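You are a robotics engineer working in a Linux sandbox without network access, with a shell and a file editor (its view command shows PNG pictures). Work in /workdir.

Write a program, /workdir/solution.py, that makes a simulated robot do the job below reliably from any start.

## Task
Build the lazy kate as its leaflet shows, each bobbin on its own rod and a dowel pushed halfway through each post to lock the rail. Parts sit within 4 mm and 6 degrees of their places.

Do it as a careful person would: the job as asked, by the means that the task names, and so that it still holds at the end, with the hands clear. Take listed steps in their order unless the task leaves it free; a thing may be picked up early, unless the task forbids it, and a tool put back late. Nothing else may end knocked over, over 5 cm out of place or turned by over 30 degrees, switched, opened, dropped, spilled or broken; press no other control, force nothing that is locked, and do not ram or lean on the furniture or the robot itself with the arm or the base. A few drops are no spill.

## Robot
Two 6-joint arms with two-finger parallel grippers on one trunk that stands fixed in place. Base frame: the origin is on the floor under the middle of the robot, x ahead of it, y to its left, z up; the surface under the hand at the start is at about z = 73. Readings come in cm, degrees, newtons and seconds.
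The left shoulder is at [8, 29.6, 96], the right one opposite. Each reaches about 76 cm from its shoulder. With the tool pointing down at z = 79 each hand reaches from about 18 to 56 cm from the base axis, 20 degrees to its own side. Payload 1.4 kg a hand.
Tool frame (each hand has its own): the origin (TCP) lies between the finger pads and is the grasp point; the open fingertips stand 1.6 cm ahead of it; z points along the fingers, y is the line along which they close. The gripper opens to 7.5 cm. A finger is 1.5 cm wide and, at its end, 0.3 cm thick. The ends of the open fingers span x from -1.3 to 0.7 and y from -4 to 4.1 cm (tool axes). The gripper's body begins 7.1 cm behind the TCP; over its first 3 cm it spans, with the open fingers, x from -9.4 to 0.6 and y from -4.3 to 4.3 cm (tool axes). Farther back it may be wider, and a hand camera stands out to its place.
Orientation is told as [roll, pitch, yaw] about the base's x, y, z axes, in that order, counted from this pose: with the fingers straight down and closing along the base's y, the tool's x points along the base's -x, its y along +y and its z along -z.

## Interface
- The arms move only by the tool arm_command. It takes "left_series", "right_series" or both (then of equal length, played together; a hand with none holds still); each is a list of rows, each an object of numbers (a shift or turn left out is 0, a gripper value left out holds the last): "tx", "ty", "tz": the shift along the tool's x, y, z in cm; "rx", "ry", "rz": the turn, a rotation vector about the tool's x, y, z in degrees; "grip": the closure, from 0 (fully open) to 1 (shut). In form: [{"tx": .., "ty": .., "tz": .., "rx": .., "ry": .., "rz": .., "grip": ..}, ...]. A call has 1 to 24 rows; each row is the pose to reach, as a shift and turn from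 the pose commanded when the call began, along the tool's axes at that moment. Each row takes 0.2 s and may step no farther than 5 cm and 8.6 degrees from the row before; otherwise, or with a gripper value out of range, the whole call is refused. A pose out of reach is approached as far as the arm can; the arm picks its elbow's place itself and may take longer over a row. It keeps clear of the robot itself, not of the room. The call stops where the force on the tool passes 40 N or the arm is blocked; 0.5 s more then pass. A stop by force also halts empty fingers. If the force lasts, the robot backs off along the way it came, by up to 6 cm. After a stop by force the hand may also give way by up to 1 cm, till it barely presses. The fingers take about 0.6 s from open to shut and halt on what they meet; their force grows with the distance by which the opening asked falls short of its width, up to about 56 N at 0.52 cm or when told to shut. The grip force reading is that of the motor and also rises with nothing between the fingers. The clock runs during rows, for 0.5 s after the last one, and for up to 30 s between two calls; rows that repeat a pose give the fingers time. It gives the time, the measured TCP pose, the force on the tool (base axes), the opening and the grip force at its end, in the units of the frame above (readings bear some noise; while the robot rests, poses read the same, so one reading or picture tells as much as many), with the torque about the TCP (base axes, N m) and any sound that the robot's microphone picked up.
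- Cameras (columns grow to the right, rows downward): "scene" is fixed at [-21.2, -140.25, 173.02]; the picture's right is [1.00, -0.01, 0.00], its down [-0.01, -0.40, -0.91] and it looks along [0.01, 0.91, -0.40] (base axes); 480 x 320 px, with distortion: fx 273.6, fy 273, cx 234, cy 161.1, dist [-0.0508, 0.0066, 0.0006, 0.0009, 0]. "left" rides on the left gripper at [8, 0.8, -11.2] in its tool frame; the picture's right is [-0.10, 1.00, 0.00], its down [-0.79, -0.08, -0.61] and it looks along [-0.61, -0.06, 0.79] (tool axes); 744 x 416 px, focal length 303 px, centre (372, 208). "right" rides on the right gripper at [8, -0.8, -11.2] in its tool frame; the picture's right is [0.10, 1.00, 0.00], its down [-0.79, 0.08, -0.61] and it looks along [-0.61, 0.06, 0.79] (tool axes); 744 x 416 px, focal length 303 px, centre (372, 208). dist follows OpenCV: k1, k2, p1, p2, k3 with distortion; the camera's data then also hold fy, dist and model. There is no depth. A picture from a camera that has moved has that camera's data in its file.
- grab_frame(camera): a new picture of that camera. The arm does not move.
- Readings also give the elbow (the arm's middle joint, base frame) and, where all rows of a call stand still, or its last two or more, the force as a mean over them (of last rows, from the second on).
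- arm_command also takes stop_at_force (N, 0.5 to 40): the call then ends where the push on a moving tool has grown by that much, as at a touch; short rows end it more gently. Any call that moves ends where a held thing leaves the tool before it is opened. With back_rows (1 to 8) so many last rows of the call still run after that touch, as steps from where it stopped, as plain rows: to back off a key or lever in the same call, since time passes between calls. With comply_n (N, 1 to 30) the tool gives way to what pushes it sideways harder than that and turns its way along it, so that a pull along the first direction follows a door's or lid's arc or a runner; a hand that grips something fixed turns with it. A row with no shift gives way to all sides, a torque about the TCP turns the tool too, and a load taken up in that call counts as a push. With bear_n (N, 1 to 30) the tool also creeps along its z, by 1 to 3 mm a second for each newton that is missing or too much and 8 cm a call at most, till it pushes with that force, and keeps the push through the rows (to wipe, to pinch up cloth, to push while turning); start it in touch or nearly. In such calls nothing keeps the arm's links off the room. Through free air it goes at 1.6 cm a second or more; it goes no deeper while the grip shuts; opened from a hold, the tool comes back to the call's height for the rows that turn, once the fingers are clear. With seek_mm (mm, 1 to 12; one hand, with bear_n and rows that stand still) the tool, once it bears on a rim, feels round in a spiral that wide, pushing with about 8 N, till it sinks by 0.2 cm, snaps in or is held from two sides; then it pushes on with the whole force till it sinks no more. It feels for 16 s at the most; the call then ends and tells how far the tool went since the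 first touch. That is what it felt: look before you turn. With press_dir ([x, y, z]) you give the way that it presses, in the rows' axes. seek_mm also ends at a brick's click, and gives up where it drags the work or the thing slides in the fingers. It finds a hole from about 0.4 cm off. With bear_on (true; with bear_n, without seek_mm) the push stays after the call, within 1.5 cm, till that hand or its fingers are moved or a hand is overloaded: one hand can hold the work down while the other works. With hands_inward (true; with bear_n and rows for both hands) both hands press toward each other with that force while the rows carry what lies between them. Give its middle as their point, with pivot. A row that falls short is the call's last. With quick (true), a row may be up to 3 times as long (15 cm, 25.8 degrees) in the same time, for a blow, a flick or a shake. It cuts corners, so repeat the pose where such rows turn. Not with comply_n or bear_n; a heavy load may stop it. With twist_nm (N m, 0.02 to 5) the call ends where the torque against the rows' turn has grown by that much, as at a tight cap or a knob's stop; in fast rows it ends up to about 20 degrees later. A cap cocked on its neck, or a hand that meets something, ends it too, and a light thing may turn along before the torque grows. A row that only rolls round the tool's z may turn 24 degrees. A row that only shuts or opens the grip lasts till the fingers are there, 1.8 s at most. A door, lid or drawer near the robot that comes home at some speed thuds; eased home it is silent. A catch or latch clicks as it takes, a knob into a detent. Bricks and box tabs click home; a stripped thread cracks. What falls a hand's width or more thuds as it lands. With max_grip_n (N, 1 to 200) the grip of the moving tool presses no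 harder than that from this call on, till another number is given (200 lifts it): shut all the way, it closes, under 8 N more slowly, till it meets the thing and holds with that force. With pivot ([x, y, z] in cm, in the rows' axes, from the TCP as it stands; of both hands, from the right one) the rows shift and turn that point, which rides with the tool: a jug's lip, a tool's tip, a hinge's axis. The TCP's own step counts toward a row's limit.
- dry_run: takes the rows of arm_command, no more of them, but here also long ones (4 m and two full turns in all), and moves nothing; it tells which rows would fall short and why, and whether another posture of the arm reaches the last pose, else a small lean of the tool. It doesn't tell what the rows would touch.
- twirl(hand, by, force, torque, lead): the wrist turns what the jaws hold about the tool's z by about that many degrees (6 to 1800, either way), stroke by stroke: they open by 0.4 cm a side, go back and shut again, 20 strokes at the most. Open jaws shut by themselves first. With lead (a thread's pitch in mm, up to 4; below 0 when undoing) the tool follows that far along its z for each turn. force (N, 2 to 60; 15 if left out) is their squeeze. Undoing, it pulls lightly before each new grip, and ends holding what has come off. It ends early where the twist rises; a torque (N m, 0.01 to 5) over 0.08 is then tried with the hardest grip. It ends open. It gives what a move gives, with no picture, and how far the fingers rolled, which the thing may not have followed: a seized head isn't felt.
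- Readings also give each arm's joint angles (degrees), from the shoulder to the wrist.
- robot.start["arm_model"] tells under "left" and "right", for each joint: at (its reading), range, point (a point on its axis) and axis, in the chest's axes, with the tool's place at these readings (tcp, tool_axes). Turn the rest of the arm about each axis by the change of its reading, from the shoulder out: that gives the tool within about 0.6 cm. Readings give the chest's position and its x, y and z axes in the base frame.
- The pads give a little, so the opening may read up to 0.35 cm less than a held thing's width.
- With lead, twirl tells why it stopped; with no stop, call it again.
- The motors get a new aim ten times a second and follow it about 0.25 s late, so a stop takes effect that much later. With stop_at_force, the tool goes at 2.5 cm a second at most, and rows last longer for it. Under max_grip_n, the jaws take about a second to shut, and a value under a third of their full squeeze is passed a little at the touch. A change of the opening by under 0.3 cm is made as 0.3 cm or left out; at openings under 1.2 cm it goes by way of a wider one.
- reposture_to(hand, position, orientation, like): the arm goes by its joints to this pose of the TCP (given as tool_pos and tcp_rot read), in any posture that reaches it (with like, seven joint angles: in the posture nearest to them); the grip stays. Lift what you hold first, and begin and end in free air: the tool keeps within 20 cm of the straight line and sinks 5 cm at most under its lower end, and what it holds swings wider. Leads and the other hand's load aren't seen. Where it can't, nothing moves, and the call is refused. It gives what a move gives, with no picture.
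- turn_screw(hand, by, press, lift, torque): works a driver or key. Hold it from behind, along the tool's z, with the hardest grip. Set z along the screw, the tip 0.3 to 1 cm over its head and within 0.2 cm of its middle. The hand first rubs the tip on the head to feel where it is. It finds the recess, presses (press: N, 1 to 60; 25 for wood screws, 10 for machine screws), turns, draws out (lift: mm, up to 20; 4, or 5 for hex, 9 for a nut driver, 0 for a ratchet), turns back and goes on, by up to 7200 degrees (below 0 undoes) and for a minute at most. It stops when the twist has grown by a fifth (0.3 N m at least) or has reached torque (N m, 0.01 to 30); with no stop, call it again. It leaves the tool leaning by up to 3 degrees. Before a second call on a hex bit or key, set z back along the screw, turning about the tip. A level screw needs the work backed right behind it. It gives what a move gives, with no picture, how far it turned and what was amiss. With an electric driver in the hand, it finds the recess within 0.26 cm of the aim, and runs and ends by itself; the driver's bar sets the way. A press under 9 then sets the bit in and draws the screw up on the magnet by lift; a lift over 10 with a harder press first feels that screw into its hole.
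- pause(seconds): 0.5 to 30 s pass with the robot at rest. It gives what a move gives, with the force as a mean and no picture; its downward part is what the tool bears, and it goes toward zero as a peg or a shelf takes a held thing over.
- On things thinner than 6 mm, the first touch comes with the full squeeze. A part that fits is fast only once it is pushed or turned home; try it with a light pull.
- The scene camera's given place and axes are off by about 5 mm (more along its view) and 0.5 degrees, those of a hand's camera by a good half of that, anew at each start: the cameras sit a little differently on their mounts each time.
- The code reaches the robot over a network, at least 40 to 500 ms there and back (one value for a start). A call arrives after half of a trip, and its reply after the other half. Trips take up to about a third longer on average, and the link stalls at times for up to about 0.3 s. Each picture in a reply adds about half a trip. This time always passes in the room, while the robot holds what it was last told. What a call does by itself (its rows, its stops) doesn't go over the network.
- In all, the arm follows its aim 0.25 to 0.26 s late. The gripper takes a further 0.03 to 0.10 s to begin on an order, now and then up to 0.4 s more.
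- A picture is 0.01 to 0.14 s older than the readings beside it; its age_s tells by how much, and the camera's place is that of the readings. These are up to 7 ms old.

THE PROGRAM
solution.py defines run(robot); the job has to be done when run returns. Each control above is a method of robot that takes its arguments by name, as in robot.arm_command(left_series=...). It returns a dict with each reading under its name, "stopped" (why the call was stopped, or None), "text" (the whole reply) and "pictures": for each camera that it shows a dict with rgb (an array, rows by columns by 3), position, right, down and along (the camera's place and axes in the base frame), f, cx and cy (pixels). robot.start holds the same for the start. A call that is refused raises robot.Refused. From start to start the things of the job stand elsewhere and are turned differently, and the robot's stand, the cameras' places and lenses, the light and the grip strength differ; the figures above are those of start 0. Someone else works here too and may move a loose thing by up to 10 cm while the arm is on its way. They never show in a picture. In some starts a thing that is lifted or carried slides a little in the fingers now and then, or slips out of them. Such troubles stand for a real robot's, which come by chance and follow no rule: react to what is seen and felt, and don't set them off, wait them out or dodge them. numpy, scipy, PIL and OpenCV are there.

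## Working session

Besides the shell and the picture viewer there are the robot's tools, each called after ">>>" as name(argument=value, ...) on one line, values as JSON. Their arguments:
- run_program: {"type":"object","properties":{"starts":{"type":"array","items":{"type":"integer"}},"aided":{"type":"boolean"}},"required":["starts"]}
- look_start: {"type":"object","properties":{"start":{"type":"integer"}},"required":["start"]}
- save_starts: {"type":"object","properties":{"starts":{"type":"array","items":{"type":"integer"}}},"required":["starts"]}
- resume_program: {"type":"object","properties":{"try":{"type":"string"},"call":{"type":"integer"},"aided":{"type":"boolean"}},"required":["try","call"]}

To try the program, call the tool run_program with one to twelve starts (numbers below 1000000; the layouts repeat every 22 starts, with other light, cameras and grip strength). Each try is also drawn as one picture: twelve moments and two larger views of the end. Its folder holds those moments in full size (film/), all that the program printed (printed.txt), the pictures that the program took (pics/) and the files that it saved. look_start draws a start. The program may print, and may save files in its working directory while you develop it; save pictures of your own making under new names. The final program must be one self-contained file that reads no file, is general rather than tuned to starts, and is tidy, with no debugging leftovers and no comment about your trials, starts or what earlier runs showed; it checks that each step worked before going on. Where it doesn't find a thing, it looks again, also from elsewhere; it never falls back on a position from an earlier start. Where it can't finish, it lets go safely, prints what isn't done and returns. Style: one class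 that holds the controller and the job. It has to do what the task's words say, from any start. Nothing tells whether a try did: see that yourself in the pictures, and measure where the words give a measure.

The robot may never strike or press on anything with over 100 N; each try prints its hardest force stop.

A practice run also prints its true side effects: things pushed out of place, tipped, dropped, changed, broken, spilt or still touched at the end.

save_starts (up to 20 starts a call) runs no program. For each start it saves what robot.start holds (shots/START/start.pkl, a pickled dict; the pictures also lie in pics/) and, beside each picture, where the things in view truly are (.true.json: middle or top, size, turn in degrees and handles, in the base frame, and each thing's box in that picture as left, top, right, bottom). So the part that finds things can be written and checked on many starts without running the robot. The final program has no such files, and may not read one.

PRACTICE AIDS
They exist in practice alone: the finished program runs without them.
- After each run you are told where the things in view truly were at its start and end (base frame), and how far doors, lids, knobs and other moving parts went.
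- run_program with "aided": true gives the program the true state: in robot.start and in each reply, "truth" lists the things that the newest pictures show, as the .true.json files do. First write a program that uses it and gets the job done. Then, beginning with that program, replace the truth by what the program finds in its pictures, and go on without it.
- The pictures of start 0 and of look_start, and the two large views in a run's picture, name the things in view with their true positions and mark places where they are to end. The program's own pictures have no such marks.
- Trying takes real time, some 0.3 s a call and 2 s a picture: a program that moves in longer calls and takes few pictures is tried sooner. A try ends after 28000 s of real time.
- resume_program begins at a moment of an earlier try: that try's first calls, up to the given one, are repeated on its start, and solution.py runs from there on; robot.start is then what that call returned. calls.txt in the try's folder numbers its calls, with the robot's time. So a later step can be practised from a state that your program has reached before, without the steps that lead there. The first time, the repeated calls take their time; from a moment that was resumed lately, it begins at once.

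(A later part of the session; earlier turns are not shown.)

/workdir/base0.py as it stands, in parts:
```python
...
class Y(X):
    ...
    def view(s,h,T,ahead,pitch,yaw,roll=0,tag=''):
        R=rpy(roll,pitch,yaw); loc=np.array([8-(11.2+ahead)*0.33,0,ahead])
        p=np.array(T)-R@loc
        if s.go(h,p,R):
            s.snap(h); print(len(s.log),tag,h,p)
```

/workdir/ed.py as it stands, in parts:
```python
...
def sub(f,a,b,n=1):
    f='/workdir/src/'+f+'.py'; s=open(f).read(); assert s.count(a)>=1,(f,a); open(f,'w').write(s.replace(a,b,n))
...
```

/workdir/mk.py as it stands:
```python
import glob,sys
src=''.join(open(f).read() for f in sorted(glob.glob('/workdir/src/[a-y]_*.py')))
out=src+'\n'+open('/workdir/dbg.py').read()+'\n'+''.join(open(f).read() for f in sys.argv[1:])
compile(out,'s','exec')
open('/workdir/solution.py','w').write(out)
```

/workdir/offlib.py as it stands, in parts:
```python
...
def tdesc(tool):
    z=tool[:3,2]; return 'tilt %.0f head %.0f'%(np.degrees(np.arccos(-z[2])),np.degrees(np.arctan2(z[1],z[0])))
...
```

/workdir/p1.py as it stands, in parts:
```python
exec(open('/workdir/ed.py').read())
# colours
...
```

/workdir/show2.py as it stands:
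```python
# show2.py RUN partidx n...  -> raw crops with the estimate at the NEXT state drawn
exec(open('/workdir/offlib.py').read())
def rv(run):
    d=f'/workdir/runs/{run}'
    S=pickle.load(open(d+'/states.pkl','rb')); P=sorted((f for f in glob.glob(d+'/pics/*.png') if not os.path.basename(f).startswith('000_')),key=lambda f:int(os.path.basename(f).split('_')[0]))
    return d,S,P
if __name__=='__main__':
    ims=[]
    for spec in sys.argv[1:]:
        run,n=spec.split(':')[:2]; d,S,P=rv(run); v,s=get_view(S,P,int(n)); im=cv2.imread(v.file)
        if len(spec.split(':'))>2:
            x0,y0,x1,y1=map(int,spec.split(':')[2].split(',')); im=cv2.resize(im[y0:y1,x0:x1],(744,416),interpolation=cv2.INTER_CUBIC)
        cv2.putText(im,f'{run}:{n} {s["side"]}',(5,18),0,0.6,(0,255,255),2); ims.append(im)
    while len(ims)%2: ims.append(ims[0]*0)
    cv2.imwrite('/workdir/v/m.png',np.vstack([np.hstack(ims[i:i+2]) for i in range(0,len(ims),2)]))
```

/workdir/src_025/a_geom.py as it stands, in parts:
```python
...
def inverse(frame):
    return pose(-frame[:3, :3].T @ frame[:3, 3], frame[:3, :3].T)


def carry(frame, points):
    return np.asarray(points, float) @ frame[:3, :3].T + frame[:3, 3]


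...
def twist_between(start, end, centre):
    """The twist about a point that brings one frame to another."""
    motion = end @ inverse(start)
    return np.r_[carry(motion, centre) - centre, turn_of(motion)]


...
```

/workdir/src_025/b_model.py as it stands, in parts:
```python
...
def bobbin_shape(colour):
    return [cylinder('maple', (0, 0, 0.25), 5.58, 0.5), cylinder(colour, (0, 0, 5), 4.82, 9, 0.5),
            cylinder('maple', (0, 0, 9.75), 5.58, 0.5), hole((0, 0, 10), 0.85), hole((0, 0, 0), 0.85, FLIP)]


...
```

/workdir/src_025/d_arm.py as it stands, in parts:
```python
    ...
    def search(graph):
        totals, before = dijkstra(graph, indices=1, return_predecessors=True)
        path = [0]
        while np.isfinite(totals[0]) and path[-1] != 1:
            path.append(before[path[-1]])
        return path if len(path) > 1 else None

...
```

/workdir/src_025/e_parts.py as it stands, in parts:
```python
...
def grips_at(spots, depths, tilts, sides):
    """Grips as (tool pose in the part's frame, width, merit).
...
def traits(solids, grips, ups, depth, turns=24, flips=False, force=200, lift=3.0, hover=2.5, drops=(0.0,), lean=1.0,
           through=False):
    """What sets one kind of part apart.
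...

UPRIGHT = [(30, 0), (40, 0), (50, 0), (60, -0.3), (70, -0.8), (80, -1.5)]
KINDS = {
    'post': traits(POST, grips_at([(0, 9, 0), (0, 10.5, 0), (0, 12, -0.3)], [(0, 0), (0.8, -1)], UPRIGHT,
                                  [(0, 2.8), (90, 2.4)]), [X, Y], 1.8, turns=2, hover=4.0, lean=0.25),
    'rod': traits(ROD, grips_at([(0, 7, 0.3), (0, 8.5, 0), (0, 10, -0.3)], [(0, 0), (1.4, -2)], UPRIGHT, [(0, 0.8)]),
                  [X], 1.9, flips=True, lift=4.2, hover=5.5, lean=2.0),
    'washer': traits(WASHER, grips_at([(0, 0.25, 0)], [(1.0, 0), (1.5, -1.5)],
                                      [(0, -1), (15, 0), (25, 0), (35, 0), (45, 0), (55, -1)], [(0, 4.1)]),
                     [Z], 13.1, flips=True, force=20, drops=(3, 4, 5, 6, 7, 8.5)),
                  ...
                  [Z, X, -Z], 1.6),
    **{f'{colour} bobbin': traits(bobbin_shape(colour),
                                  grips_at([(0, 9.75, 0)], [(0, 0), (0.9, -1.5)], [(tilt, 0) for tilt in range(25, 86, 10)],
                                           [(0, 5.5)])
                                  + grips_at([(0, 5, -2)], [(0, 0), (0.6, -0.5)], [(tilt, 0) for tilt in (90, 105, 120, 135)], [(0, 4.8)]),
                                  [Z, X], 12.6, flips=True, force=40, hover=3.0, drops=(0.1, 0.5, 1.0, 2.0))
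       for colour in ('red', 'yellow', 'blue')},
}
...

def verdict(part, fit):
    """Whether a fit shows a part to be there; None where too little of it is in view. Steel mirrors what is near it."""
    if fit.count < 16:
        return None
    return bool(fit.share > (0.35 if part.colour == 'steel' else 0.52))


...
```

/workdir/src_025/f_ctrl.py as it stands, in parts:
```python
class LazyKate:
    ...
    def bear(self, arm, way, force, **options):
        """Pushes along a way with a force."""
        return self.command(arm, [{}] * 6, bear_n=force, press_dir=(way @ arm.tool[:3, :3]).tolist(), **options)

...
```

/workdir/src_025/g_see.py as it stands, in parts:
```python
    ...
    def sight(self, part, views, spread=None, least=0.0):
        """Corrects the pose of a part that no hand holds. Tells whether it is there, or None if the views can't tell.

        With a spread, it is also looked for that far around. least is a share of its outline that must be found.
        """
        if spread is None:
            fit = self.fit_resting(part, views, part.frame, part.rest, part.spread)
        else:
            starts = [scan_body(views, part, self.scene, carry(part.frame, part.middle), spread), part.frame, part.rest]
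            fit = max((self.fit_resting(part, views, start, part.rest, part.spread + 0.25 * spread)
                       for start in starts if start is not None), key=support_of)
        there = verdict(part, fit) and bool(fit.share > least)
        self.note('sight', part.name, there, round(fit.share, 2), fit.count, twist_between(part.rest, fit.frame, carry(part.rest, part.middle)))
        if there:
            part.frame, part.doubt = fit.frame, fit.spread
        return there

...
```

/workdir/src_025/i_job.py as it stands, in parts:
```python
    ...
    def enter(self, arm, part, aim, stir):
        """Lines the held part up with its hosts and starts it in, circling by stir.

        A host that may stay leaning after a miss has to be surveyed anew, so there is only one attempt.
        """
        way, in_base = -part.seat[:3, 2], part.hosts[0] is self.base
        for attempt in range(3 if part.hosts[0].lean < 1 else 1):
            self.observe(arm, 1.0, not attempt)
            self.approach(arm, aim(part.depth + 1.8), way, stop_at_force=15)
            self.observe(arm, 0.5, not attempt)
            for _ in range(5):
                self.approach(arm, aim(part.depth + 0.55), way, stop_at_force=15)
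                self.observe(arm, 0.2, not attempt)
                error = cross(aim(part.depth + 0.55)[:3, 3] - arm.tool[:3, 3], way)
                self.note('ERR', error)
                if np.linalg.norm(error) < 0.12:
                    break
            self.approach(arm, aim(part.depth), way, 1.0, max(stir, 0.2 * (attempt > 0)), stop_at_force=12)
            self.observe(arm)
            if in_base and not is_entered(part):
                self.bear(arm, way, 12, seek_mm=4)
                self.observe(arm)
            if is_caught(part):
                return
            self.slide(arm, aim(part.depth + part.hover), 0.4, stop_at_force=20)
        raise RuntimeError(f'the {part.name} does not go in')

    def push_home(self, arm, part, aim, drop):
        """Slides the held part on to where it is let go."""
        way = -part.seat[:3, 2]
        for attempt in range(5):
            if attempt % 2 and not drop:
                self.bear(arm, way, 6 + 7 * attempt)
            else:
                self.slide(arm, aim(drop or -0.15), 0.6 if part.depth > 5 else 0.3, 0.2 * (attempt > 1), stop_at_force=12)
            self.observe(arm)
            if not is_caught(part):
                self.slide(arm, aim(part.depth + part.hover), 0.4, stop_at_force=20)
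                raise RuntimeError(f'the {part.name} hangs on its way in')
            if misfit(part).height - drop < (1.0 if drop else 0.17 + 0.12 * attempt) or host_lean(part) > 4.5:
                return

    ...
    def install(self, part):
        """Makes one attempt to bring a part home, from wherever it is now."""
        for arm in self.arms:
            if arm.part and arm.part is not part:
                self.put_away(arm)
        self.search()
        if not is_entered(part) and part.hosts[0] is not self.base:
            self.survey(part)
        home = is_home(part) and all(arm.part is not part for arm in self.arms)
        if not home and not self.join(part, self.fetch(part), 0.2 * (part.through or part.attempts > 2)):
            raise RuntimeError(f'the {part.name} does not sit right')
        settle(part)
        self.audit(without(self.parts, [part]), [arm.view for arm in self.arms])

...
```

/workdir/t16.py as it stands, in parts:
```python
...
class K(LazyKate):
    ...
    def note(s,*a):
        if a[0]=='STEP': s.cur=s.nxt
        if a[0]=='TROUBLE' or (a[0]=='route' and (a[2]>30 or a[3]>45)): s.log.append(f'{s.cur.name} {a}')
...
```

```bash
cd /workdir && ls runs/025_start20 | head -40; sed -n '430,437p' runs/025_start20/calls.txt | cut -c1-400; python show2.py 025_start20:431:200,60,560,260 025_start20:437 025_start20:449:200,60,560,260 025_start20:501:200,60,560,260 025_start20:466:200,60,560,260 025_start0:345:200,60,560,260 && echo ok
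```

```text
calls.txt
ck_111.pkl
ck_143.pkl
ck_176.pkl
ck_208.pkl
ck_388.pkl
ck_421.pkl
ck_48.pkl
ck_488.pkl
ck_542.pkl
ck_574.pkl
ck_6.pkl
ck_608.pkl
ck_715.pkl
ck_775.pkl
ck_78.pkl
ck_808.pkl
ck_840.pkl
film
film.png
notes.txt
pics
printed.txt
solution.py
states.pkl
430 714.9 s arm_command
431 715.0 s grab_frame
432 717.1 s arm_command
433 718.7 s arm_command
434 721.0 s arm_command
435 723.1 s pause
436 725.9 s arm_command
437 726.0 s grab_frame
ok
```

View /workdir/v/m.png

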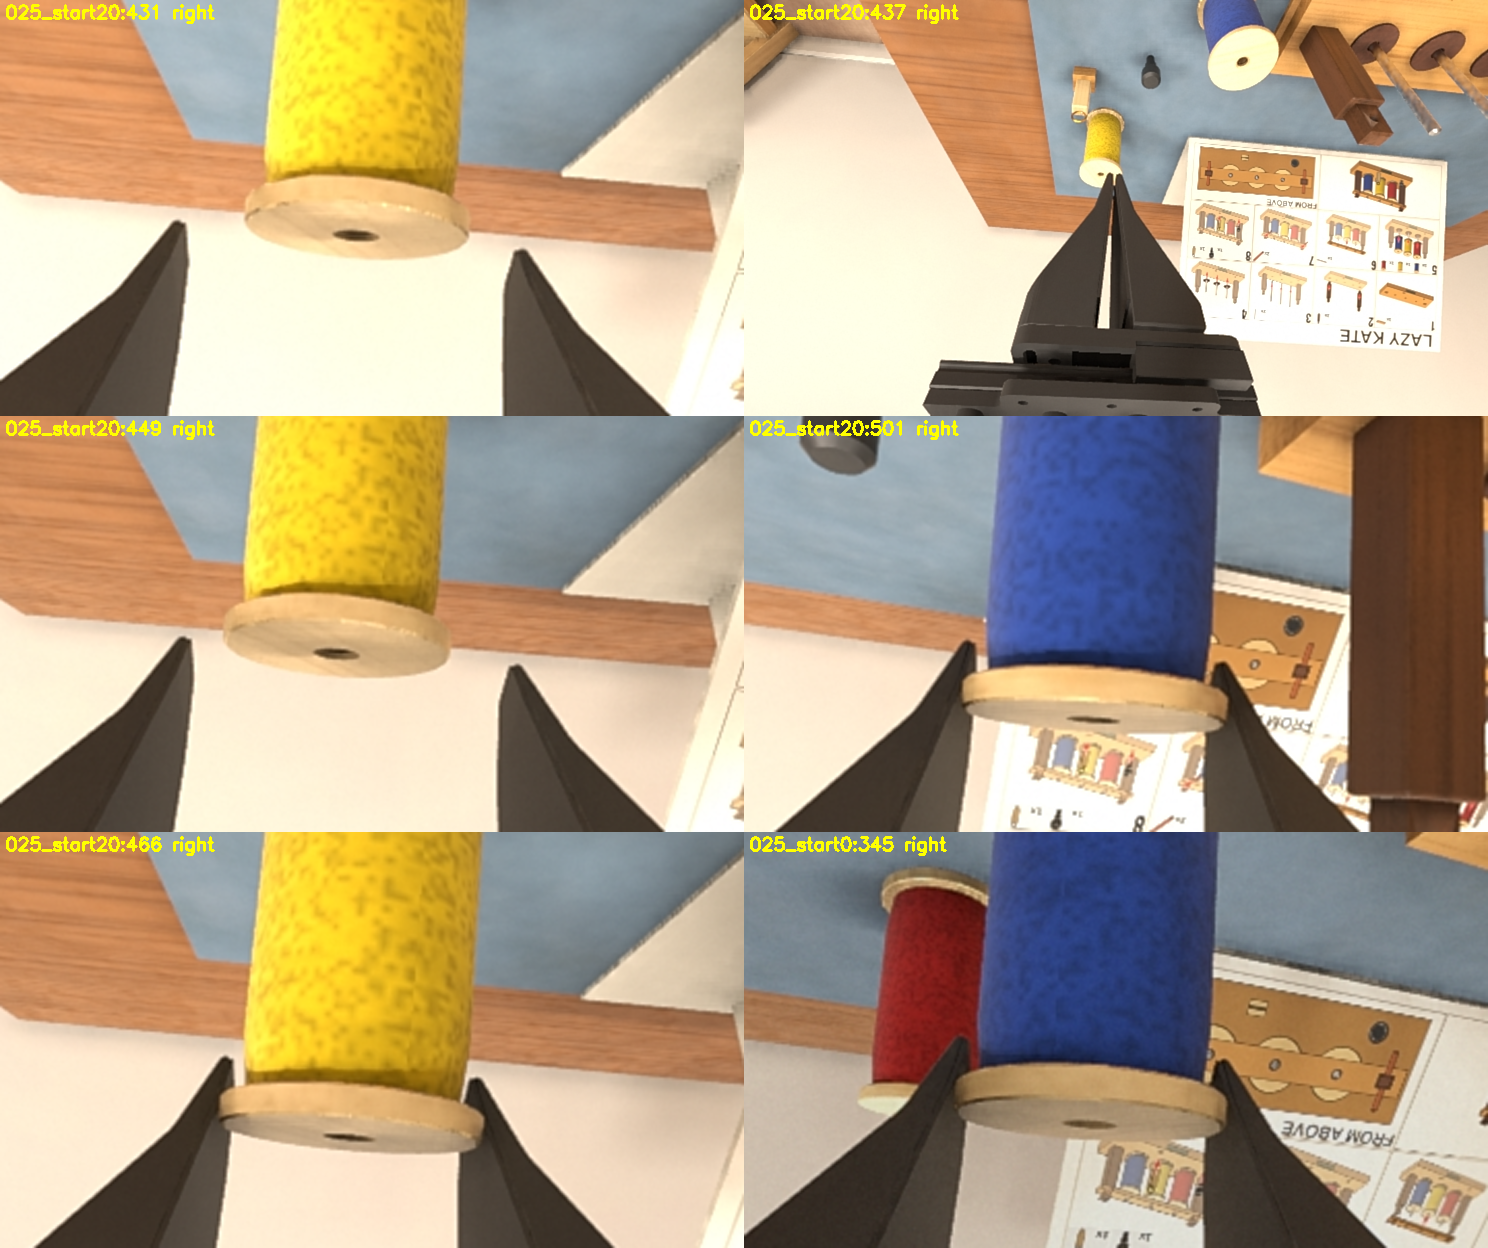

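```bash
cd /workdir && for r in runs/024_* runs/025_*; do awk -v r=$r '/STEP/{p=$3" "$4} /SLID/{print r, p, $0}' $r/notes.txt; done | sed 's/runs\///; s/ck_[0-9]*.pkl//' | python -c "
import sys,re,numpy as np
for l in sys.stdin:
    m=re.search(r'SLID \[(.*?)\]',l); v=np.array(m.group(1).split(),float)
    if np.linalg.norm(v[:3])>0.55: print(l.strip())
"
```

```text
024_start11 rod  [136] SLID [ 0.55  0.01  0.68  0.23 -0.6  -0.18] 42 48
024_start11 rod  [146] SLID [ 1.26 -0.01  1.56 -0.35 -0.06  0.21] 35 43
024_start14 post  [69] SLID [ 0.74  0.04  1.3  -0.47 -0.55 -0.39] 28 45
024_start14 rod  [118] SLID [ 2.5   0.04  1.29  0.29  1.   -0.15] 14 22
024_start14 rod  [122] SLID [-0.32 -0.06  0.56 -0.05  6.79  0.17] 50 60
024_start14 rod  [128] SLID [ 0.76 -0.04  0.4  -0.03  0.31  0.05] 59 65
024_start14 rod  [167] SLID [ 1.95 -0.01  2.01  0.15  0.48 -0.14] 4 10
024_start14 rod  [182] SLID [ 0.2   0.05 -0.74 -1.66  7.95 -1.35] 3 10
024_start14 rod  [232] SLID [ 0.59  0.02  0.54  0.05  0.04 -0.06] 22 31
024_start15 rod  [105] SLID [ 0.46  0.02  0.31  0.05  0.02 -0.02] 26 33
024_start16 rod  [111] SLID [ 1.71  0.05  1.01 -0.02  1.42  0.14] 20 28
024_start17 post  [60] SLID [ 0.18 -0.    0.54 -0.17  1.62 -1.23] 42 49
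024_start17 post  [64] SLID [-0.31 -0.03 -0.88  1.3  -1.59  2.  ] 26 42
024_start4 post  [28] SLID [0.45 0.01 0.63 0.53 1.13 0.11] 40 48
024_start4 post  [32] SLID [-0.22 -0.01 -0.97 -0.11 -2.04 -0.  ] 51 64
024_start5 post  [68] SLID [ 0.61 -0.    1.19 -0.49 -0.79  0.57] 29 54
024_start7 post  [74] SLID [-0.25  0.02 -0.53  0.25 -0.69  0.4 ] 44 59
024_start9 post  [74] SLID [ 0.24 -0.    0.51 -0.04  1.09  0.33] 54 65
025_start10 rod  [139] SLID [ 1.29  0.01  1.53 -0.16  1.11  0.13] 17 23
025_start10 rod  [159] SLID [ 0.59 -0.02  0.59  0.14 -2.   -0.16] 63 79
025_start11 rod  [172] SLID [ 2.29  0.01  1.59  0.15  1.2  -0.15] 17 22
025_start11 yellow bobbin [289] SLID [ 0.68 -0.02  0.77 -1.43 -2.17  0.93] 15 54
025_start19 rod  [108] SLID [ 1.54 -0.02  1.28  0.03  0.33 -0.04] 23 31
025_start2 post  [71] SLID [ 0.19 -0.02  0.59  1.32  0.7   2.2 ] 44 60
025_start2 post  [86] SLID [-0.57  0.01 -0.68  1.39 10.05  1.65] 56 68
025_start2 rod  [138] SLID [ 2.77  0.03  1.59  0.23  1.42 -0.18] 18 25
025_start20 post  [28] SLID [0.58 0.01 0.86 0.6  0.58 0.08] 16 41
025_start20 washer  [222] SLID [-0.38 -0.07  0.45  0.2  -0.33  0.97] 19 23
025_start21 post  [87] SLID [-0.41 -0.02 -0.43  0.75  4.72  0.76] 26 74
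025_start21 rod  [191] SLID [ 1.55 -0.01  1.26  0.01  0.48 -0.04] 28 34
025_start3 post  [55] SLID [ 0.51 -0.03  0.69 -0.06 -0.67 -0.42] 29 38
025_start6 post  [79] SLID [ 0.32  0.04  0.51 -0.6   0.44 -0.62] 53 61
025_start7 post  [55] SLID [ 0.63 -0.02  0.86 -0.1  -1.7   0.08] 32 44
```

```bash
cd /workdir && awk -F'[][]' '$2>=640 && $2<=660' runs/025_start3/notes.txt | grep -v -E "anchor|route|detect|sight|steady" | cut -c1-420; grep -h -i "hardest" runs/02[45]_*/printed.txt | head; cat runs/025_start3/printed.txt
```

```text
[641] held own peg True 0.88 57 [-0.03 -0.05  0.01 -0.86  0.6  -0.1 ]
[641] held witness peg None 0.67 12 [ 0.03 -0.01 -0.01 -0.07 -0.24  0.01]
[641] OFF height=4.24 aside=0.23 angle=1.01 rise=0.00 est [-3.72 10.07  7.39] true [-3.6 10.1  7.4] tilt 1 | host est [-0.02 -0.01  1.2 ] true [0.  0.  1.2] tilt 0 doubt [-0.02 -0.    0.  ]
[642] t=1305.7 left n=9 {'stop_at_force': 15} tool=[-3.61  9.78  8.09] F=[0.1, 0.7, 2.0] gap=2.06 head pan, tilt: [4.1, 59.7]
[644] held own peg True 0.89 61 [-0.   -0.01 -0.01  0.13  1.54 -0.  ]
[644] held witness peg None 0.77 13 [ 0.04  0.01  0.04 -0.09 -1.28  0.03]
[644] OFF height=3.67 aside=0.30 angle=0.24 rise=0.00 est [-3.4   9.72  6.82] true [-3.2  9.8  6.8] tilt 0 | host est [-0.04 -0.01  1.2 ] true [0.  0.  1.2] tilt 0 doubt [-0.02 -0.01  0.  ]
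[645] t=1310.4 left n=9 {'stop_at_force': 15} tool=[-3.7   9.92  6.66] F=[-0.3, -0.4, 2.0] gap=2.06 head pan, tilt: [4.1, 59.7]
[647] held own peg True 0.71 59 [ 0.03 -0.    0.01  0.33  1.66 -0.09]
[647] held witness peg None 0.71 14 [ 0.03 -0.    0.    0.09  0.56  0.  ]
[647] OFF height=2.21 aside=0.09 angle=0.35 rise=0.00 est [-3.52  9.9   5.36] true [-3.4  9.9  5.3] tilt 1 | host est [-0.04 -0.02  1.2 ] true [0.  0.  1.2] tilt 0 doubt [-0.02 -0.01  0.  ]
[647] ERR [-0.09  0.01  0.  ]
[648] t=1315.7 left n=14 {'stop_at_force': 12} tool=[-3.65  9.97  5.99] F=[-2.9, 0.0, 1.4] gap=2.06 STOP stopped in row 11 (left hand): the force on the tool changed by as much as was asked; the commanded pose now lies on the row's line, as far along as the tool got head pan, tilt: [4.1, 59.7] | stopped in row 11 (left hand): the force on the tool changed by as much as was asked; the commanded pose now lies on the ro
[650] held own peg True 0.7 60 [ 0.   -0.    0.02  0.26  1.    0.05]
[650] held witness peg None 0.42 12 [ 0.05  0.    0.01 -0.02 -0.71  0.01]
[650] OFF height=1.57 aside=0.09 angle=0.40 rise=0.00 est [-3.43  9.94  4.72] true [-3.3 10.   4.7] tilt 1 | host est [-0.05 -0.02  1.2 ] true [0.  0.  1.2] tilt 0 doubt [-0.02 -0.01  0.  ]
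[651] t=1321.9 left n=6 {'bear_n': 12, 'seek_mm': 4} tool=[-3.75 10.11  4.4 ] F=[-1.6, 1.3, 4.6] gap=2.06 STOP stopped in row 6 (left hand): the force on the tool passed its limit at 53 N (the readings are from after the stop); the commanded pose is now the measured one the left tool went since the first touch: [-0.2, 0.11, -1.55] | head pan, tilt: [4.1, 59.7] | stops so far: 1, the hardest at 53 N | stopped in row 6
[653] held own peg True 0.79 28 [-0.16  0.01 -0.03 -0.66  3.83 -0.  ]
[653] held witness peg None 0.5 6 [ 0.05  0.01  0.03 -0.02  0.35 -0.01]
[653] OFF height=0.06 aside=0.12 angle=5.38 rise=0.00 est [-3.42 10.02  3.21] true [-3.5 10.   3.2] tilt 1 | host est [-0.06 -0.02  1.2 ] true [0.  0.  1.2] tilt 0 doubt [-0.02 -0.01  0.  ]
[654] t=1326.7 left n=9 {'stop_at_force': 12} tool=[-3.62  9.94  4.41] F=[-1.4, -0.1, 0.3] gap=2.06 head pan, tilt: [4.1, 59.7] | stops so far: 1, the hardest at 53 N
[656] held own peg True 0.8 30 [-0.25 -0.01 -0.02 -0.68  4.27  0.05]
[656] held witness peg None 0.17 6 [ 0.03 -0.    0.01 -0.03 -0.07  0.01]
[656] OFF height=0.09 aside=0.09 angle=0.35 rise=0.00 est [-3.48  9.92  3.24] true [-3.4 10.   3.2] tilt 4 | host est [-0.07 -0.03  1.19] true [0.  0.  1.2] tilt 0 doubt [-0.02 -0.01  0.  ]
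[657] t=1330.3 left n=1 {'max_grip_n': 200} tool=[-3.92  9.96  4.05] F=[-0.7, 1.0, -2.0] gap=2.86 head pan, tilt: [4.1, 59.7] | stops so far: 1, the hardest at 53 N
[658] t=1333.0 left n=8  tool=[-8.63  9.93  6.67] F=[0.8, 0.9, -4.0] gap=2.86 head pan, tilt: [4.1, 59.7] | stops so far: 1, the hardest at 53 N
[660] seated peg [(0.62, 65, 0.1), (0.64, 66, 0.1), (0.67, 66, 0.1)]
The lazy kate is built.
calls 718 real 1266 cpu 146
```

```bash
cd /workdir && for r in runs/02[0-5]_*; do awk -v r=$r '/STEP/{p=$3" "$4} /passed its limit/{print r, p, $0}' $r/notes.txt; done | sed 's/runs\///; s/ck_[0-9]*.pkl//' | cut -c1-250; echo; for r in runs/02[45]_*; do awk -v r=$r '/STEP/{p=$3} /seek_mm/{print p}' $r/notes.txt; done | sort | uniq -c;  for r in runs/02[45]_*; do awk -v r=$r '/STEP/{p=$3} /seek_mm/{if(p=="peg")print r, $0}' $r/notes.txt; done | cut -c1-330
```

```text
024_start13 peg  [811] t=1300.1 left n=6 {'bear_n': 12, 'seek_mm': 4} tool=[-3.76  9.89  4.34] F=[-1.3, -0.3, 3.0] gap=2.05 STOP stopped in row 6 (left hand): the force on the tool passed its limit at 47 N (the readings are from after the stop); the 
024_start17 peg  [621] t=916.1 right n=6 {'bear_n': 27} tool=[-3.06 10.17  4.95] F=[-6.1, -3.2, 5.2] gap=2.07 STOP stopped in row 6 (right hand): the force on the tool passed its limit at 40 N (the readings are from after the stop); the commanded pos
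025_start3 peg  [651] t=1321.9 left n=6 {'bear_n': 12, 'seek_mm': 4} tool=[-3.75 10.11  4.4 ] F=[-1.6, 1.3, 4.6] gap=2.06 STOP stopped in row 6 (left hand): the force on the tool passed its limit at 53 N (the readings are from after the stop); the co

      2 guide
     13 peg
     15 post
     28 rod
runs/024_start13 [811] t=1300.1 left n=6 {'bear_n': 12, 'seek_mm': 4} tool=[-3.76  9.89  4.34] F=[-1.3, -0.3, 3.0] gap=2.05 STOP stopped in row 6 (left hand): the force on the tool passed its limit at 47 N (the readings are from after the stop); the commanded pose is now the measured one the left tool went since the first touch:
runs/024_start16 [605] t=1111.5 right n=6 {'bear_n': 12, 'seek_mm': 4} tool=[-3.75  9.74  4.51] F=[-2.2, -1.4, 3.6] gap=2.07 STOP stopped in row 6 (right hand): it sank and bears again, or is held from two sides; the commanded pose is now the measured one the right tool went since the first touch: [-0.01, -0.04, -1.54] | stopped
runs/024_start17 [609] t=902.4 right n=6 {'bear_n': 12, 'seek_mm': 4} tool=[-3.78  9.67  4.98] F=[-2.5, -5.0, 2.0] gap=2.07 STOP stopped in row 6 (right hand): it sank and bears again, or is held from two sides; the commanded pose is now the measured one the right tool went since the first touch: [0.09, -0.03, -1.49] | stopped i
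runs/024_start4 [580] t=854.8 right n=6 {'bear_n': 12, 'seek_mm': 4} tool=[-3.45  9.85  4.66] F=[-0.7, -0.2, 3.2] gap=2.05 STOP stopped in row 6 (right hand): it sank and bears again, or is held from two sides; the commanded pose is now the measured one the right tool went since the first touch: [-0.06, -0.18, -1.53] | stopped i
runs/025_start11 [577] t=904.3 right n=6 {'bear_n': 12, 'seek_mm': 4} tool=[-3.58  9.96  4.7 ] F=[-2.9, -2.1, 3.2] gap=2.05 STOP stopped in row 6 (right hand): it sank and bears again, or is held from two sides; the commanded pose is now the measured one the right tool went since the first touch: [-0.03, 0.01, -1.43] | stopped i
runs/025_start12 [642] t=974.0 left n=6 {'bear_n': 12, 'seek_mm': 4} tool=[-3.81 10.22  4.13] F=[6.6, 2.3, 2.5] gap=2.04 the left tool went since the first touch: [-0.14, 0.14, -1.53]
runs/025_start18 [581] t=842.4 right n=6 {'bear_n': 12, 'seek_mm': 4} tool=[-3.61  9.86  4.72] F=[-2.7, -1.3, 4.0] gap=2.05 STOP stopped in row 6 (right hand): it sank and bears again, or is held from two sides; the commanded pose is now the measured one the right tool went since the first touch: [-0.06, 0.04, -1.46] | stopped i
runs/025_start19 [572] t=1135.0 right n=6 {'bear_n': 12, 'seek_mm': 4} tool=[-3.42  9.91  4.45] F=[-2.8, -2.3, 3.4] gap=2.05 STOP stopped in row 6 (right hand): it sank and bears again, or is held from two sides; the commanded pose is now the measured one the right tool went since the first touch: [-0.05, -0.01, -1.42] | stopped
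runs/025_start2 [641] t=1029.6 right n=6 {'bear_n': 12, 'seek_mm': 4} tool=[-3.33  9.99  4.44] F=[-1.4, 0.2, 2.2] gap=2.05 STOP stopped in row 6 (right hand): it sank and bears again, or is held from two sides; the commanded pose is now the measured one the right tool went since the first touch: [-0.16, -0.12, -1.49] | stopped i
runs/025_start20 [799] t=1280.2 right n=6 {'bear_n': 12, 'seek_mm': 4} tool=[-3.31  9.97  4.66] F=[-2.0, -2.9, 2.3] gap=2.04 STOP stopped in row 6 (right hand): it sank and bears again, or is held from two sides; the commanded pose is now the measured one the right tool went since the first touch: [0.06, -0.03, -1.45] | stopped 
runs/025_start21 [622] t=1017.5 left n=6 {'bear_n': 12, 'seek_mm': 4} tool=[-3.57  9.97  4.51] F=[-2.2, 0.3, 5.8] gap=2.05 STOP stopped in row 6 (left hand): it sank and bears again, or is held from two sides; the commanded pose is now the measured one the left tool went since the first touch: [0.02, 0.07, -1.41] | stopped in ro
runs/025_start3 [651] t=1321.9 left n=6 {'bear_n': 12, 'seek_mm': 4} tool=[-3.75 10.11  4.4 ] F=[-1.6, 1.3, 4.6] gap=2.06 STOP stopped in row 6 (left hand): the force on the tool passed its limit at 53 N (the readings are from after the stop); the commanded pose is now the measured one the left tool went since the first touch: [
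runs/025_start6 [654] t=1037.0 right n=6 {'bear_n': 12, 'seek_mm': 4} tool=[-3.3  10.41  6.03] F=[-3.7, -6.8, 15.1] gap=2.05 the right tool went since the first touch: [-0.09, 0.03, -0.03] | head pan, tilt: [-8.3, 60.1]
```

```bash
cd /workdir && cat > t27.py <<'E'
import re,glob,numpy as np,collections
R=collections.defaultdict(list)
for f in glob.glob('runs/02[45]_*/notes.txt'):
    w=None
    for l in open(f):
        m=re.search(r'held witness (.*?) (None|True|False) ([\d.]+) (\d+) \[(.*?)\]',l)
        if m: w=m
        m=re.search(r'OFF .*? est \[(.*?)\] true \[(.*?)\]',l)
        if m and w:
            e=np.array(m.group(2).split(),float)-np.array(m.group(1).split(),float); t=np.array(w.group(5).split(),float)[:3]
            c=int(w.group(4)); s=float(w.group(3)); name=w.group(1).split()[-1]
            kind='used' if w.group(2)=='True' else 'weak' if w.group(2)=='None' and c>=9 and s>0.52 else 'none'
            if np.linalg.norm(e)<1.5: R[name,kind].append(np.r_[e,t])
            w=None
for k in sorted(R):
    a=np.array(R[k]); e,t=a[:,:2],a[:,3:5]
    print(k,len(a),'rms err %.3f'%np.sqrt((e**2).sum(1).mean()),'after %.3f'%np.sqrt(((e-t)**2).sum(1).mean()),'twist %.3f'%np.sqrt((t**2).sum(1).mean()))
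E
python t27.py
```

```text
('bobbin', 'none') 6 rms err 0.112 after 0.070 twist 0.097
('bobbin', 'used') 389 rms err 0.111 after 0.127 twist 0.113
('dowel', 'none') 47 rms err 0.097 after 0.090 twist 0.071
('dowel', 'used') 512 rms err 0.096 after 0.128 twist 0.080
('dowel', 'weak') 42 rms err 0.142 after 0.118 twist 0.060
('guide', 'none') 54 rms err 0.155 after 0.140 twist 0.082
('guide', 'used') 62 rms err 0.082 after 0.109 twist 0.100
('guide', 'weak') 1 rms err 0.032 after 0.032 twist 0.020
('peg', 'none') 67 rms err 0.152 after 0.135 twist 0.066
('peg', 'used') 27 rms err 0.077 after 0.065 twist 0.059
('peg', 'weak') 42 rms err 0.098 after 0.073 twist 0.057
('post', 'none') 4 rms err 0.142 after 0.103 twist 0.051
('post', 'used') 282 rms err 0.077 after 0.115 twist 0.088
('rail', 'none') 22 rms err 0.086 after 0.074 twist 0.036
('rail', 'used') 102 rms err 0.055 after 0.057 twist 0.041
('rod', 'none') 8 rms err 0.148 after 0.193 twist 0.091
('rod', 'used') 393 rms err 0.095 after 0.120 twist 0.072
('washer', 'none') 94 rms err 0.254 after 0.172 twist 0.155
('washer', 'used') 150 rms err 0.120 after 0.133 twist 0.088
('washer', 'weak') 185 rms err 0.238 after 0.154 twist 0.126
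```

```bash
cd /workdir && python - <<'E'
exec(open('/workdir/ed.py').read())
sub('src/e_parts.py','''def verdict(part, fit):
    """Whether a fit shows a part to be there; None where too little of it is in view. Steel mirrors what is near it."""
    if fit.count < 16:''','''def verdict(part, fit, fewest=16):
    """Whether a fit shows a part to be there; None where too little of it is in view. Steel mirrors what is near it."""
    if fit.count < fewest:''')
sub('src/g_see.py','''        there = verdict(part, fit)
        self.note('held', 'own' if view.arm is arm else 'witness', part.name, there, round(fit.share, 2), fit.count, twist_between(guess, fit.frame, centre))
        if there:''','''        self.note('held', 'own' if view.arm is arm else 'witness', part.name, verdict(part, fit), round(fit.share, 2), fit.count, twist_between(guess, fit.frame, centre))
        if verdict(part, fit, 8):''')
sub('src/e_parts.py','''[(0, -1), (15, 0), (25, 0), (35, 0), (45, 0), (55, -1)]''','''[(0, -0.8), (15, 0), (25, 0), (35, -0.4), (45, -1.6), (55, -2.6)]''')
sub('src/e_parts.py','''                                  grips_at([(0, 9.75, 0)], [(0, 0), (0.9, -1.5)], [(tilt, 0) for tilt in range(25, 86, 10)],
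                                           [(0, 5.5)])
''','''                                  grips_at([(0, 7.75, 0), (0, 8.75, -0.7), (0, 9.75, -1.4)], [(0, 0)], LEANING, [(0, 5.5)])
                                  + grips_at([(0, 9.75, -3)], [(0.9, 0)], LEANING, [(0, 5.5)])
''')
sub('src/e_parts.py','''UPRIGHT = [''','''LEANING = [(tilt, 0) for tilt in range(25, 86, 10)]
UPRIGHT = [''')
sub('src/i_job.py','self.bear(arm, way, 12, seek_mm=4)','self.bear(arm, way, 9, seek_mm=4)')
sub('src/i_job.py','6 + 7 * attempt','7 + 5 * attempt')
sub('src/i_job.py','''        """Makes one attempt to bring a part home, from wherever it is now."""
        for arm in self.arms:
            if arm.part and arm.part is not part:''','''        """Makes one attempt to bring a part home, from wherever it is now. After many in vain, it is gripped anew."""
        for arm in self.arms:
            if arm.part and (arm.part is not part or part.attempts % 6 == 0):''')
E
cat > t28.py <<'E'
exec(open('/workdir/offlib.py').read())
K=KINDS['red bobbin']['grips']
for p,w,m in zip(K.poses,K.widths,K.merits):
    f=carry(inverse(p),(0,0,9.75)); print(p[:3,3],tdesc(p),w,m,'flange in tool',f)
E
python t28.py; cat t16.py
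```

```text
[0.   0.   9.75] tilt 25 head 0 5.5 0.0 flange in tool [0. 0. 0.]
[0.   0.   9.75] tilt 35 head 0 5.5 0.0 flange in tool [0. 0. 0.]
[0.   0.   9.75] tilt 45 head 0 5.5 0.0 flange in tool [0. 0. 0.]
[0.   0.   9.75] tilt 55 head 0 5.5 0.0 flange in tool [0. 0. 0.]
[0.   0.   9.75] tilt 65 head 0 5.5 0.0 flange in tool [0. 0. 0.]
[0.   0.   9.75] tilt 75 head 0 5.5 0.0 flange in tool [0. 0. 0.]
[0.   0.   9.75] tilt 85 head 0 5.5 0.0 flange in tool [0. 0. 0.]
[-0.38  0.   10.57] tilt 25 head 0 5.5 -1.5 flange in tool [0.  0.  0.9]
[-0.52  0.   10.49] tilt 35 head 0 5.5 -1.5 flange in tool [0.  0.  0.9]
[-0.64  0.   10.39] tilt 45 head 0 5.5 -1.5 flange in tool [0.  0.  0.9]
[-0.74  0.   10.27] tilt 55 head 0 5.5 -1.5 flange in tool [-0.   0.   0.9]
[-0.82  0.   10.13] tilt 65 head 0 5.5 -1.5 flange in tool [0.  0.  0.9]
[-0.87  0.    9.98] tilt 75 head 0 5.5 -1.5 flange in tool [0.  0.  0.9]
[-0.9   0.    9.83] tilt 85 head 0 5.5 -1.5 flange in tool [0.  0.  0.9]
[0. 0. 5.] tilt 90 head 0 4.8 -2.0 flange in tool [-4.75  0.   -0.  ]
[0. 0. 5.] tilt 105 head 0 4.8 -2.0 flange in tool [-4.59  0.    1.23]
[0. 0. 5.] tilt 120 head 0 4.8 -2.0 flange in tool [-4.11  0.    2.37]
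[0. 0. 5.] tilt 135 head 0 4.8 -2.0 flange in tool [-3.36  0.    3.36]
[-0.6  0.   5. ] tilt 90 head 0 4.8 -2.5 flange in tool [-4.75  0.    0.6 ]
[-0.58  0.    4.84] tilt 105 head 0 4.8 -2.5 flange in tool [-4.59  0.    1.83]
[-0.52  0.    4.7 ] tilt 120 head 0 4.8 -2.5 flange in tool [-4.11  0.    2.97]
[-0.42  0.    4.58] tilt 135 head 0 4.8 -2.5 flange in tool [-3.36  0.    3.96]
# kinematic dry run of the whole job: no vision, arms follow exactly
exec(open('/workdir/offlib.py').read())
class K(LazyKate):
    def play(s,arm,postures,rest=1,**o):
        s.rows+=len(postures); s.calls+=1
        J=np.array(postures); sl=joint_room(arm.linkage,J).min()
        if sl<0: s.log.append(f'LIMIT {arm.side} {sl:.0f} {s.cur.name}')
        put(arm,tool_at(arm,postures[-1]))
    def command(s,arm,rows,**o):
        if 'grip' in rows[0]:
            g=(1-rows[0]['grip'])*7.5; arm.gap=g if g>0.01 else s.w
    def look(s,arm): s.looks+=1; arm.view=SimpleNamespace(arm=arm,frame=arm.tool@arm.camera); return arm.view
    def audit(s,*a): pass
    def track_held(s,*a): return True
    def sight(s,*a): return True
    def sight_hosts(s,part,views,steady=False):
        for h in part.hosts: h.doubt=spread_of((0.01,0.01,0.01),0.01) if len(views)>2 else h.spread
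    def sight_seated(s,part,views): part.doubt=spread_of(.01,.01); return SimpleNamespace(share=1,count=100)
    def take(s,part,plan): s.w=plan.width; return LazyKate.take(s,part,plan)
    def note(s,*a):
        if a[0]=='STEP': s.cur=s.nxt
        if a[0]=='TROUBLE' or (a[0]=='route' and (a[2]>30 or a[3]>45)): s.log.append(f'{s.cur.name} {a}')
    def save(s,p): s.nxt=p
    def truth(s,p): return ''
for n in map(int,sys.argv[1:]):
    k=layout(n); k.__class__=K; k.rows=k.calls=k.looks=0; k.log=[]; t0=time.process_time(); k.cur=k.parts[0]
    for a in k.arms: k.park(a)
    k.build(); print(n,'rows',k.rows,'calls',k.calls,'looks',k.looks,'cpu %.0f'%(time.process_time()-t0),*k.log,sep=' | ')Traceback (most recent call last):
  File "<stdin>", line 2, in <module>
  File "<string>", line 3, in sub
FileNotFoundError: [Errno 2] No such file or directory: '/workdir/src/src/e_parts.py.py'
```

```bash
cd /workdir && cat ed.py && python - <<'E'
exec(open('/workdir/ed.py').read())
sub('e_parts','''def verdict(part, fit):
    """Whether a fit shows a part to be there; None where too little of it is in view. Steel mirrors what is near it."""
    if fit.count < 16:''','''def verdict(part, fit, fewest=16):
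    """Whether a fit shows a part to be there; None where too little of it is in view. Steel mirrors what is near it."""
    if fit.count < fewest:''')
sub('g_see','''        there = verdict(part, fit)
        self.note('held', 'own' if view.arm is arm else 'witness', part.name, there, round(fit.share, 2), fit.count, twist_between(guess, fit.frame, centre))
        if there:''','''        self.note('held', 'own' if view.arm is arm else 'witness', part.name, verdict(part, fit), round(fit.share, 2), fit.count, twist_between(guess, fit.frame, centre))
        if verdict(part, fit, 8):''')
sub('e_parts','''[(0, -1), (15, 0), (25, 0), (35, 0), (45, 0), (55, -1)]''','''[(0, -0.8), (15, 0), (25, 0), (35, -0.4), (45, -1.6), (55, -2.6)]''')
sub('e_parts','''                                  grips_at([(0, 9.75, 0)], [(0, 0), (0.9, -1.5)], [(tilt, 0) for tilt in range(25, 86, 10)],
                                           [(0, 5.5)])
''','''                                  grips_at([(0, 7.75, 0), (0, 8.75, -0.7), (0, 9.75, -1.4)], [(0, 0)], LEANING, [(0, 5.5)])
                                  + grips_at([(0, 9.75, -3)], [(0.9, 0)], LEANING, [(0, 5.5)])
''')
sub('e_parts','''UPRIGHT = [''','''LEANING = [(tilt, 0) for tilt in range(25, 86, 10)]
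UPRIGHT = [''')
sub('i_job','self.bear(arm, way, 12, seek_mm=4)','self.bear(arm, way, 9, seek_mm=4)')
sub('i_job','6 + 7 * attempt','7 + 5 * attempt')
sub('i_job','''        """Makes one attempt to bring a part home, from wherever it is now."""
        for arm in self.arms:
            if arm.part and arm.part is not part:''','''        """Makes one attempt to bring a part home, from wherever it is now. After many in vain, it is gripped anew."""
        for arm in self.arms:
            if arm.part and (arm.part is not part or part.attempts % 6 == 0):''')
E
python t28.py
```

```text
import re
def sub(f,a,b,n=1):
    f='/workdir/src/'+f+'.py'; s=open(f).read(); assert s.count(a)>=1,(f,a); open(f,'w').write(s.replace(a,b,n))
def redef(f,name,new):
    """replace a whole function or method"""
    f='/workdir/src/'+f+'.py'; s=open(f).read()
    m=re.search(r'^( *)def '+name+r'\(.*?\n(?=\n*(?:\1[^ \n]|[^ \n]|\Z))',s,re.S|re.M); assert m,name
    open(f,'w').write(s[:m.start()]+new.strip('\n')+'\n'+s[m.end():] if new else s[:m.start()]+s[m.end():].lstrip('\n'))
[0.   0.   7.75] tilt 25 head 0 5.5 0.0 flange in tool [-0.85  0.   -1.81]
[0.   0.   7.75] tilt 35 head 0 5.5 0.0 flange in tool [-1.15  0.   -1.64]
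[0.   0.   7.75] tilt 45 head 0 5.5 0.0 flange in tool [-1.41  0.   -1.41]
[0.   0.   7.75] tilt 55 head 0 5.5 0.0 flange in tool [-1.64  0.   -1.15]
[0.   0.   7.75] tilt 65 head 0 5.5 0.0 flange in tool [-1.81  0.   -0.85]
[0.   0.   7.75] tilt 75 head 0 5.5 0.0 flange in tool [-1.93  0.   -0.52]
[0.   0.   7.75] tilt 85 head 0 5.5 0.0 flange in tool [-1.99  0.   -0.17]
[0.   0.   8.75] tilt 25 head 0 5.5 -0.7 flange in tool [-0.42  0.   -0.91]
[0.   0.   8.75] tilt 35 head 0 5.5 -0.7 flange in tool [-0.57  0.   -0.82]
[0.   0.   8.75] tilt 45 head 0 5.5 -0.7 flange in tool [-0.71  0.   -0.71]
[0.   0.   8.75] tilt 55 head 0 5.5 -0.7 flange in tool [-0.82  0.   -0.57]
[0.   0.   8.75] tilt 65 head 0 5.5 -0.7 flange in tool [-0.91  0.   -0.42]
[0.   0.   8.75] tilt 75 head 0 5.5 -0.7 flange in tool [-0.97  0.   -0.26]
[0.   0.   8.75] tilt 85 head 0 5.5 -0.7 flange in tool [-1.    0.   -0.09]
[0.   0.   9.75] tilt 25 head 0 5.5 -1.4 flange in tool [0. 0. 0.]
[0.   0.   9.75] tilt 35 head 0 5.5 -1.4 flange in tool [0. 0. 0.]
[0.   0.   9.75] tilt 45 head 0 5.5 -1.4 flange in tool [0. 0. 0.]
[0.   0.   9.75] tilt 55 head 0 5.5 -1.4 flange in tool [0. 0. 0.]
[0.   0.   9.75] tilt 65 head 0 5.5 -1.4 flange in tool [0. 0. 0.]
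[0.   0.   9.75] tilt 75 head 0 5.5 -1.4 flange in tool [0. 0. 0.]
[0.   0.   9.75] tilt 85 head 0 5.5 -1.4 flange in tool [0. 0. 0.]
[-0.38  0.   10.57] tilt 25 head 0 5.5 -3.0 flange in tool [0.  0.  0.9]
[-0.52  0.   10.49] tilt 35 head 0 5.5 -3.0 flange in tool [0.  0.  0.9]
[-0.64  0.   10.39] tilt 45 head 0 5.5 -3.0 flange in tool [0.  0.  0.9]
[-0.74  0.   10.27] tilt 55 head 0 5.5 -3.0 flange in tool [-0.   0.   0.9]
[-0.82  0.   10.13] tilt 65 head 0 5.5 -3.0 flange in tool [0.  0.  0.9]
[-0.87  0.    9.98] tilt 75 head 0 5.5 -3.0 flange in tool [0.  0.  0.9]
[-0.9   0.    9.83] tilt 85 head 0 5.5 -3.0 flange in tool [0.  0.  0.9]
[0. 0. 5.] tilt 90 head 0 4.8 -2.0 flange in tool [-4.75  0.   -0.  ]
[0. 0. 5.] tilt 105 head 0 4.8 -2.0 flange in tool [-4.59  0.    1.23]
[0. 0. 5.] tilt 120 head 0 4.8 -2.0 flange in tool [-4.11  0.    2.37]
[0. 0. 5.] tilt 135 head 0 4.8 -2.0 flange in tool [-3.36  0.    3.36]
[-0.6  0.   5. ] tilt 90 head 0 4.8 -2.5 flange in tool [-4.75  0.    0.6 ]
[-0.58  0.    4.84] tilt 105 head 0 4.8 -2.5 flange in tool [-4.59  0.    1.83]
[-0.52  0.    4.7 ] tilt 120 head 0 4.8 -2.5 flange in tool [-4.11  0.    2.97]
[-0.42  0.    4.58] tilt 135 head 0 4.8 -2.5 flange in tool [-3.36  0.    3.96]
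```

```bash
cd /workdir && python - <<'E'
exec(open('/workdir/ed.py').read())
s=open('src/e_parts.py').read()
a=s.index("    **{f'{colour} bobbin'"); b=s.index("       for colour in ('red', 'yellow', 'blue')},")
s=s[:a]+"""    **{f'{colour} bobbin': traits(bobbin_shape(colour), BOBBIN_GRIPS, [Z, X], 12.6, flips=True, force=40, hover=4.0,
                                  drops=(0.1, 0.5, 1.0, 2.0))
"""+s[b:]
s=s.replace('''LEANING = [(tilt, 0) for tilt in range(25, 86, 10)]
''','''LEANING = [(tilt, 0) for tilt in range(25, 86, 10)]
# A bobbin is held by its top flange, best deep between the fingers, or else by its yarn.
BOBBIN_GRIPS = (grips_at([(0, 7.75, 0)], [(0, 0)], LEANING[:5], [(0, 5.5)])
                + grips_at([(0, 8.75, -0.7), (0, 9.75, -1.4)], [(0, 0)], LEANING, [(0, 5.5)])
                + grips_at([(0, 9.75, -3)], [(0.9, 0)], LEANING, [(0, 5.5)])
                + grips_at([(0, 5, -3)], [(0, 0), (0.6, -0.5)], [(tilt, 0) for tilt in (90, 105, 120, 135)], [(0, 4.8)]))
''')
open('src/e_parts.py','w').write(s)
E
sed -i 's/if a\[0\]==.STEP.: s.cur=s.nxt/if a[0]=="STEP": s.cur=s.nxt or s.cur\n        if a[0]=="PLAN" and ("bobbin" in a[1] or "washer" in a[1]) and not any(x.part for x in s.arms): s.log.append(f"{a[1][:3]} z{a[5][2]:.1f} t{np.degrees(np.arccos(-a[7][2])):.0f} d{a[9]}")/' t16.py
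(python t16.py 0 1 2 3 > /tmp/a.txt 2>&1 & python t16.py 6 7 20 21 > /tmp/b.txt 2>&1; wait); cat /tmp/a.txt /tmp/b.txt
```

```text
The lazy kate is built.
0 | rows | 2073 | calls | 214 | looks | 301 | cpu 6 | rod ('route', 'left', 60, 51.8, 3) | was z1.2 t25 d6 | was z1.2 t25 d5 | was z1.2 t15 d5 | yel z7.8 t55 d0.1 | blu z7.8 t45 d2.0 | red z7.8 t55 d2.0 | dowel ('TROUBLE', RuntimeError('the dowel does not sit right')) | dowel ('TROUBLE', RuntimeError('the dowel does not sit right'))
The lazy kate is built.
1 | rows | 2139 | calls | 215 | looks | 301 | cpu 6 | rod ('route', 'left', 60, 50.6, 3) | was z1.1 t35 d7 | was z1.2 t25 d5 | was z1.2 t15 d5 | yel z7.8 t45 d0.1 | blu z7.8 t35 d2.0 | red z7.8 t45 d2.0 | dowel ('TROUBLE', RuntimeError('the dowel does not sit right')) | dowel ('TROUBLE', RuntimeError('the dowel does not sit right'))
no truth peg
The lazy kate is built.
2 | rows | 2234 | calls | 217 | looks | 301 | cpu 7 | rod ('route', 'left', 60, 45.8, 3) | was z1.2 t25 d5 | was z1.2 t25 d6 | was z1.2 t15 d5 | yel z8.8 t15 d0.1 | blu z7.8 t25 d0.1 | red z7.8 t35 d1.0 | dowel ('TROUBLE', RuntimeError('the dowel does not sit right')) | dowel ('TROUBLE', RuntimeError('the dowel does not sit right')) | peg ('route', 'right', 60, 42.0, 4)
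The lazy kate is built.
3 | rows | 2108 | calls | 216 | looks | 301 | cpu 7 | rod ('route', 'left', 60, 52.0, 3) | was z1.2 t25 d6 | was z1.2 t25 d5 | was z1.2 t15 d5 | yel z7.8 t55 d0.1 | blu z7.8 t45 d2.0 | red z7.8 t55 d2.0 | dowel ('TROUBLE', RuntimeError('the dowel does not sit right')) | dowel ('TROUBLE', RuntimeError('the dowel does not sit right')) | peg ('route', 'left', 120, inf, None)
The lazy kate is built.
6 | rows | 2187 | calls | 216 | looks | 301 | cpu 7 | rod ('route', 'left', 60, 45.8, 3) | was z1.2 t25 d5 | was z1.2 t25 d6 | was z1.2 t15 d5 | yel z7.8 t25 d0.1 | blu z7.8 t25 d0.1 | red z7.8 t35 d1.0 | dowel ('TROUBLE', RuntimeError('the dowel does not sit right')) | dowel ('TROUBLE', RuntimeError('the dowel does not sit right'))
The lazy kate is built.
7 | rows | 2137 | calls | 216 | looks | 301 | cpu 6 | rod ('route', 'left', 60, 50.7, 3) | was z1.1 t35 d7 | was z1.2 t25 d5 | was z1.2 t15 d5 | yellow bobbin ('route', 'left', 60, 51.2, 2) | yel z7.8 t65 d0.1 | yellow bobbin ('route', 'left', 120, 16.0, 4) | blu z7.8 t35 d2.0 | red z7.8 t45 d2.0 | dowel ('TROUBLE', RuntimeError('the dowel does not sit right')) | dowel ('TROUBLE', RuntimeError('the dowel does not sit right'))
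no truth peg
The lazy kate is built.
20 | rows | 2125 | calls | 217 | looks | 301 | cpu 6 | rod ('route', 'left', 60, 52.0, 3) | was z1.2 t25 d6 | was z1.2 t25 d5 | was z1.2 t15 d5 | yel z7.8 t65 d0.1 | blu z7.8 t45 d2.0 | red z7.8 t35 d2.0 | dowel ('TROUBLE', RuntimeError('the dowel does not sit right')) | dowel ('TROUBLE', RuntimeError('the dowel does not sit right'))
The lazy kate is built.
21 | rows | 2113 | calls | 217 | looks | 301 | cpu 6 | rod ('route', 'left', 60, 50.5, 3) | was z1.1 t35 d7 | was z1.2 t25 d5 | was z1.2 t15 d5 | yel z7.8 t45 d0.1 | blu z7.8 t35 d2.0 | red z7.8 t45 d2.0 | dowel ('TROUBLE', RuntimeError('the dowel does not sit right')) | dowel ('TROUBLE', RuntimeError('the dowel does not sit right'))
```

```bash
cd /workdir && python mk.py && rm -rf src_026 && cp -r src src_026 && df -h /workdir | tail -1 && du -sh runs
```

```text
/dev/vda        252G   11G   71G  13% /
9.0G	runs
```

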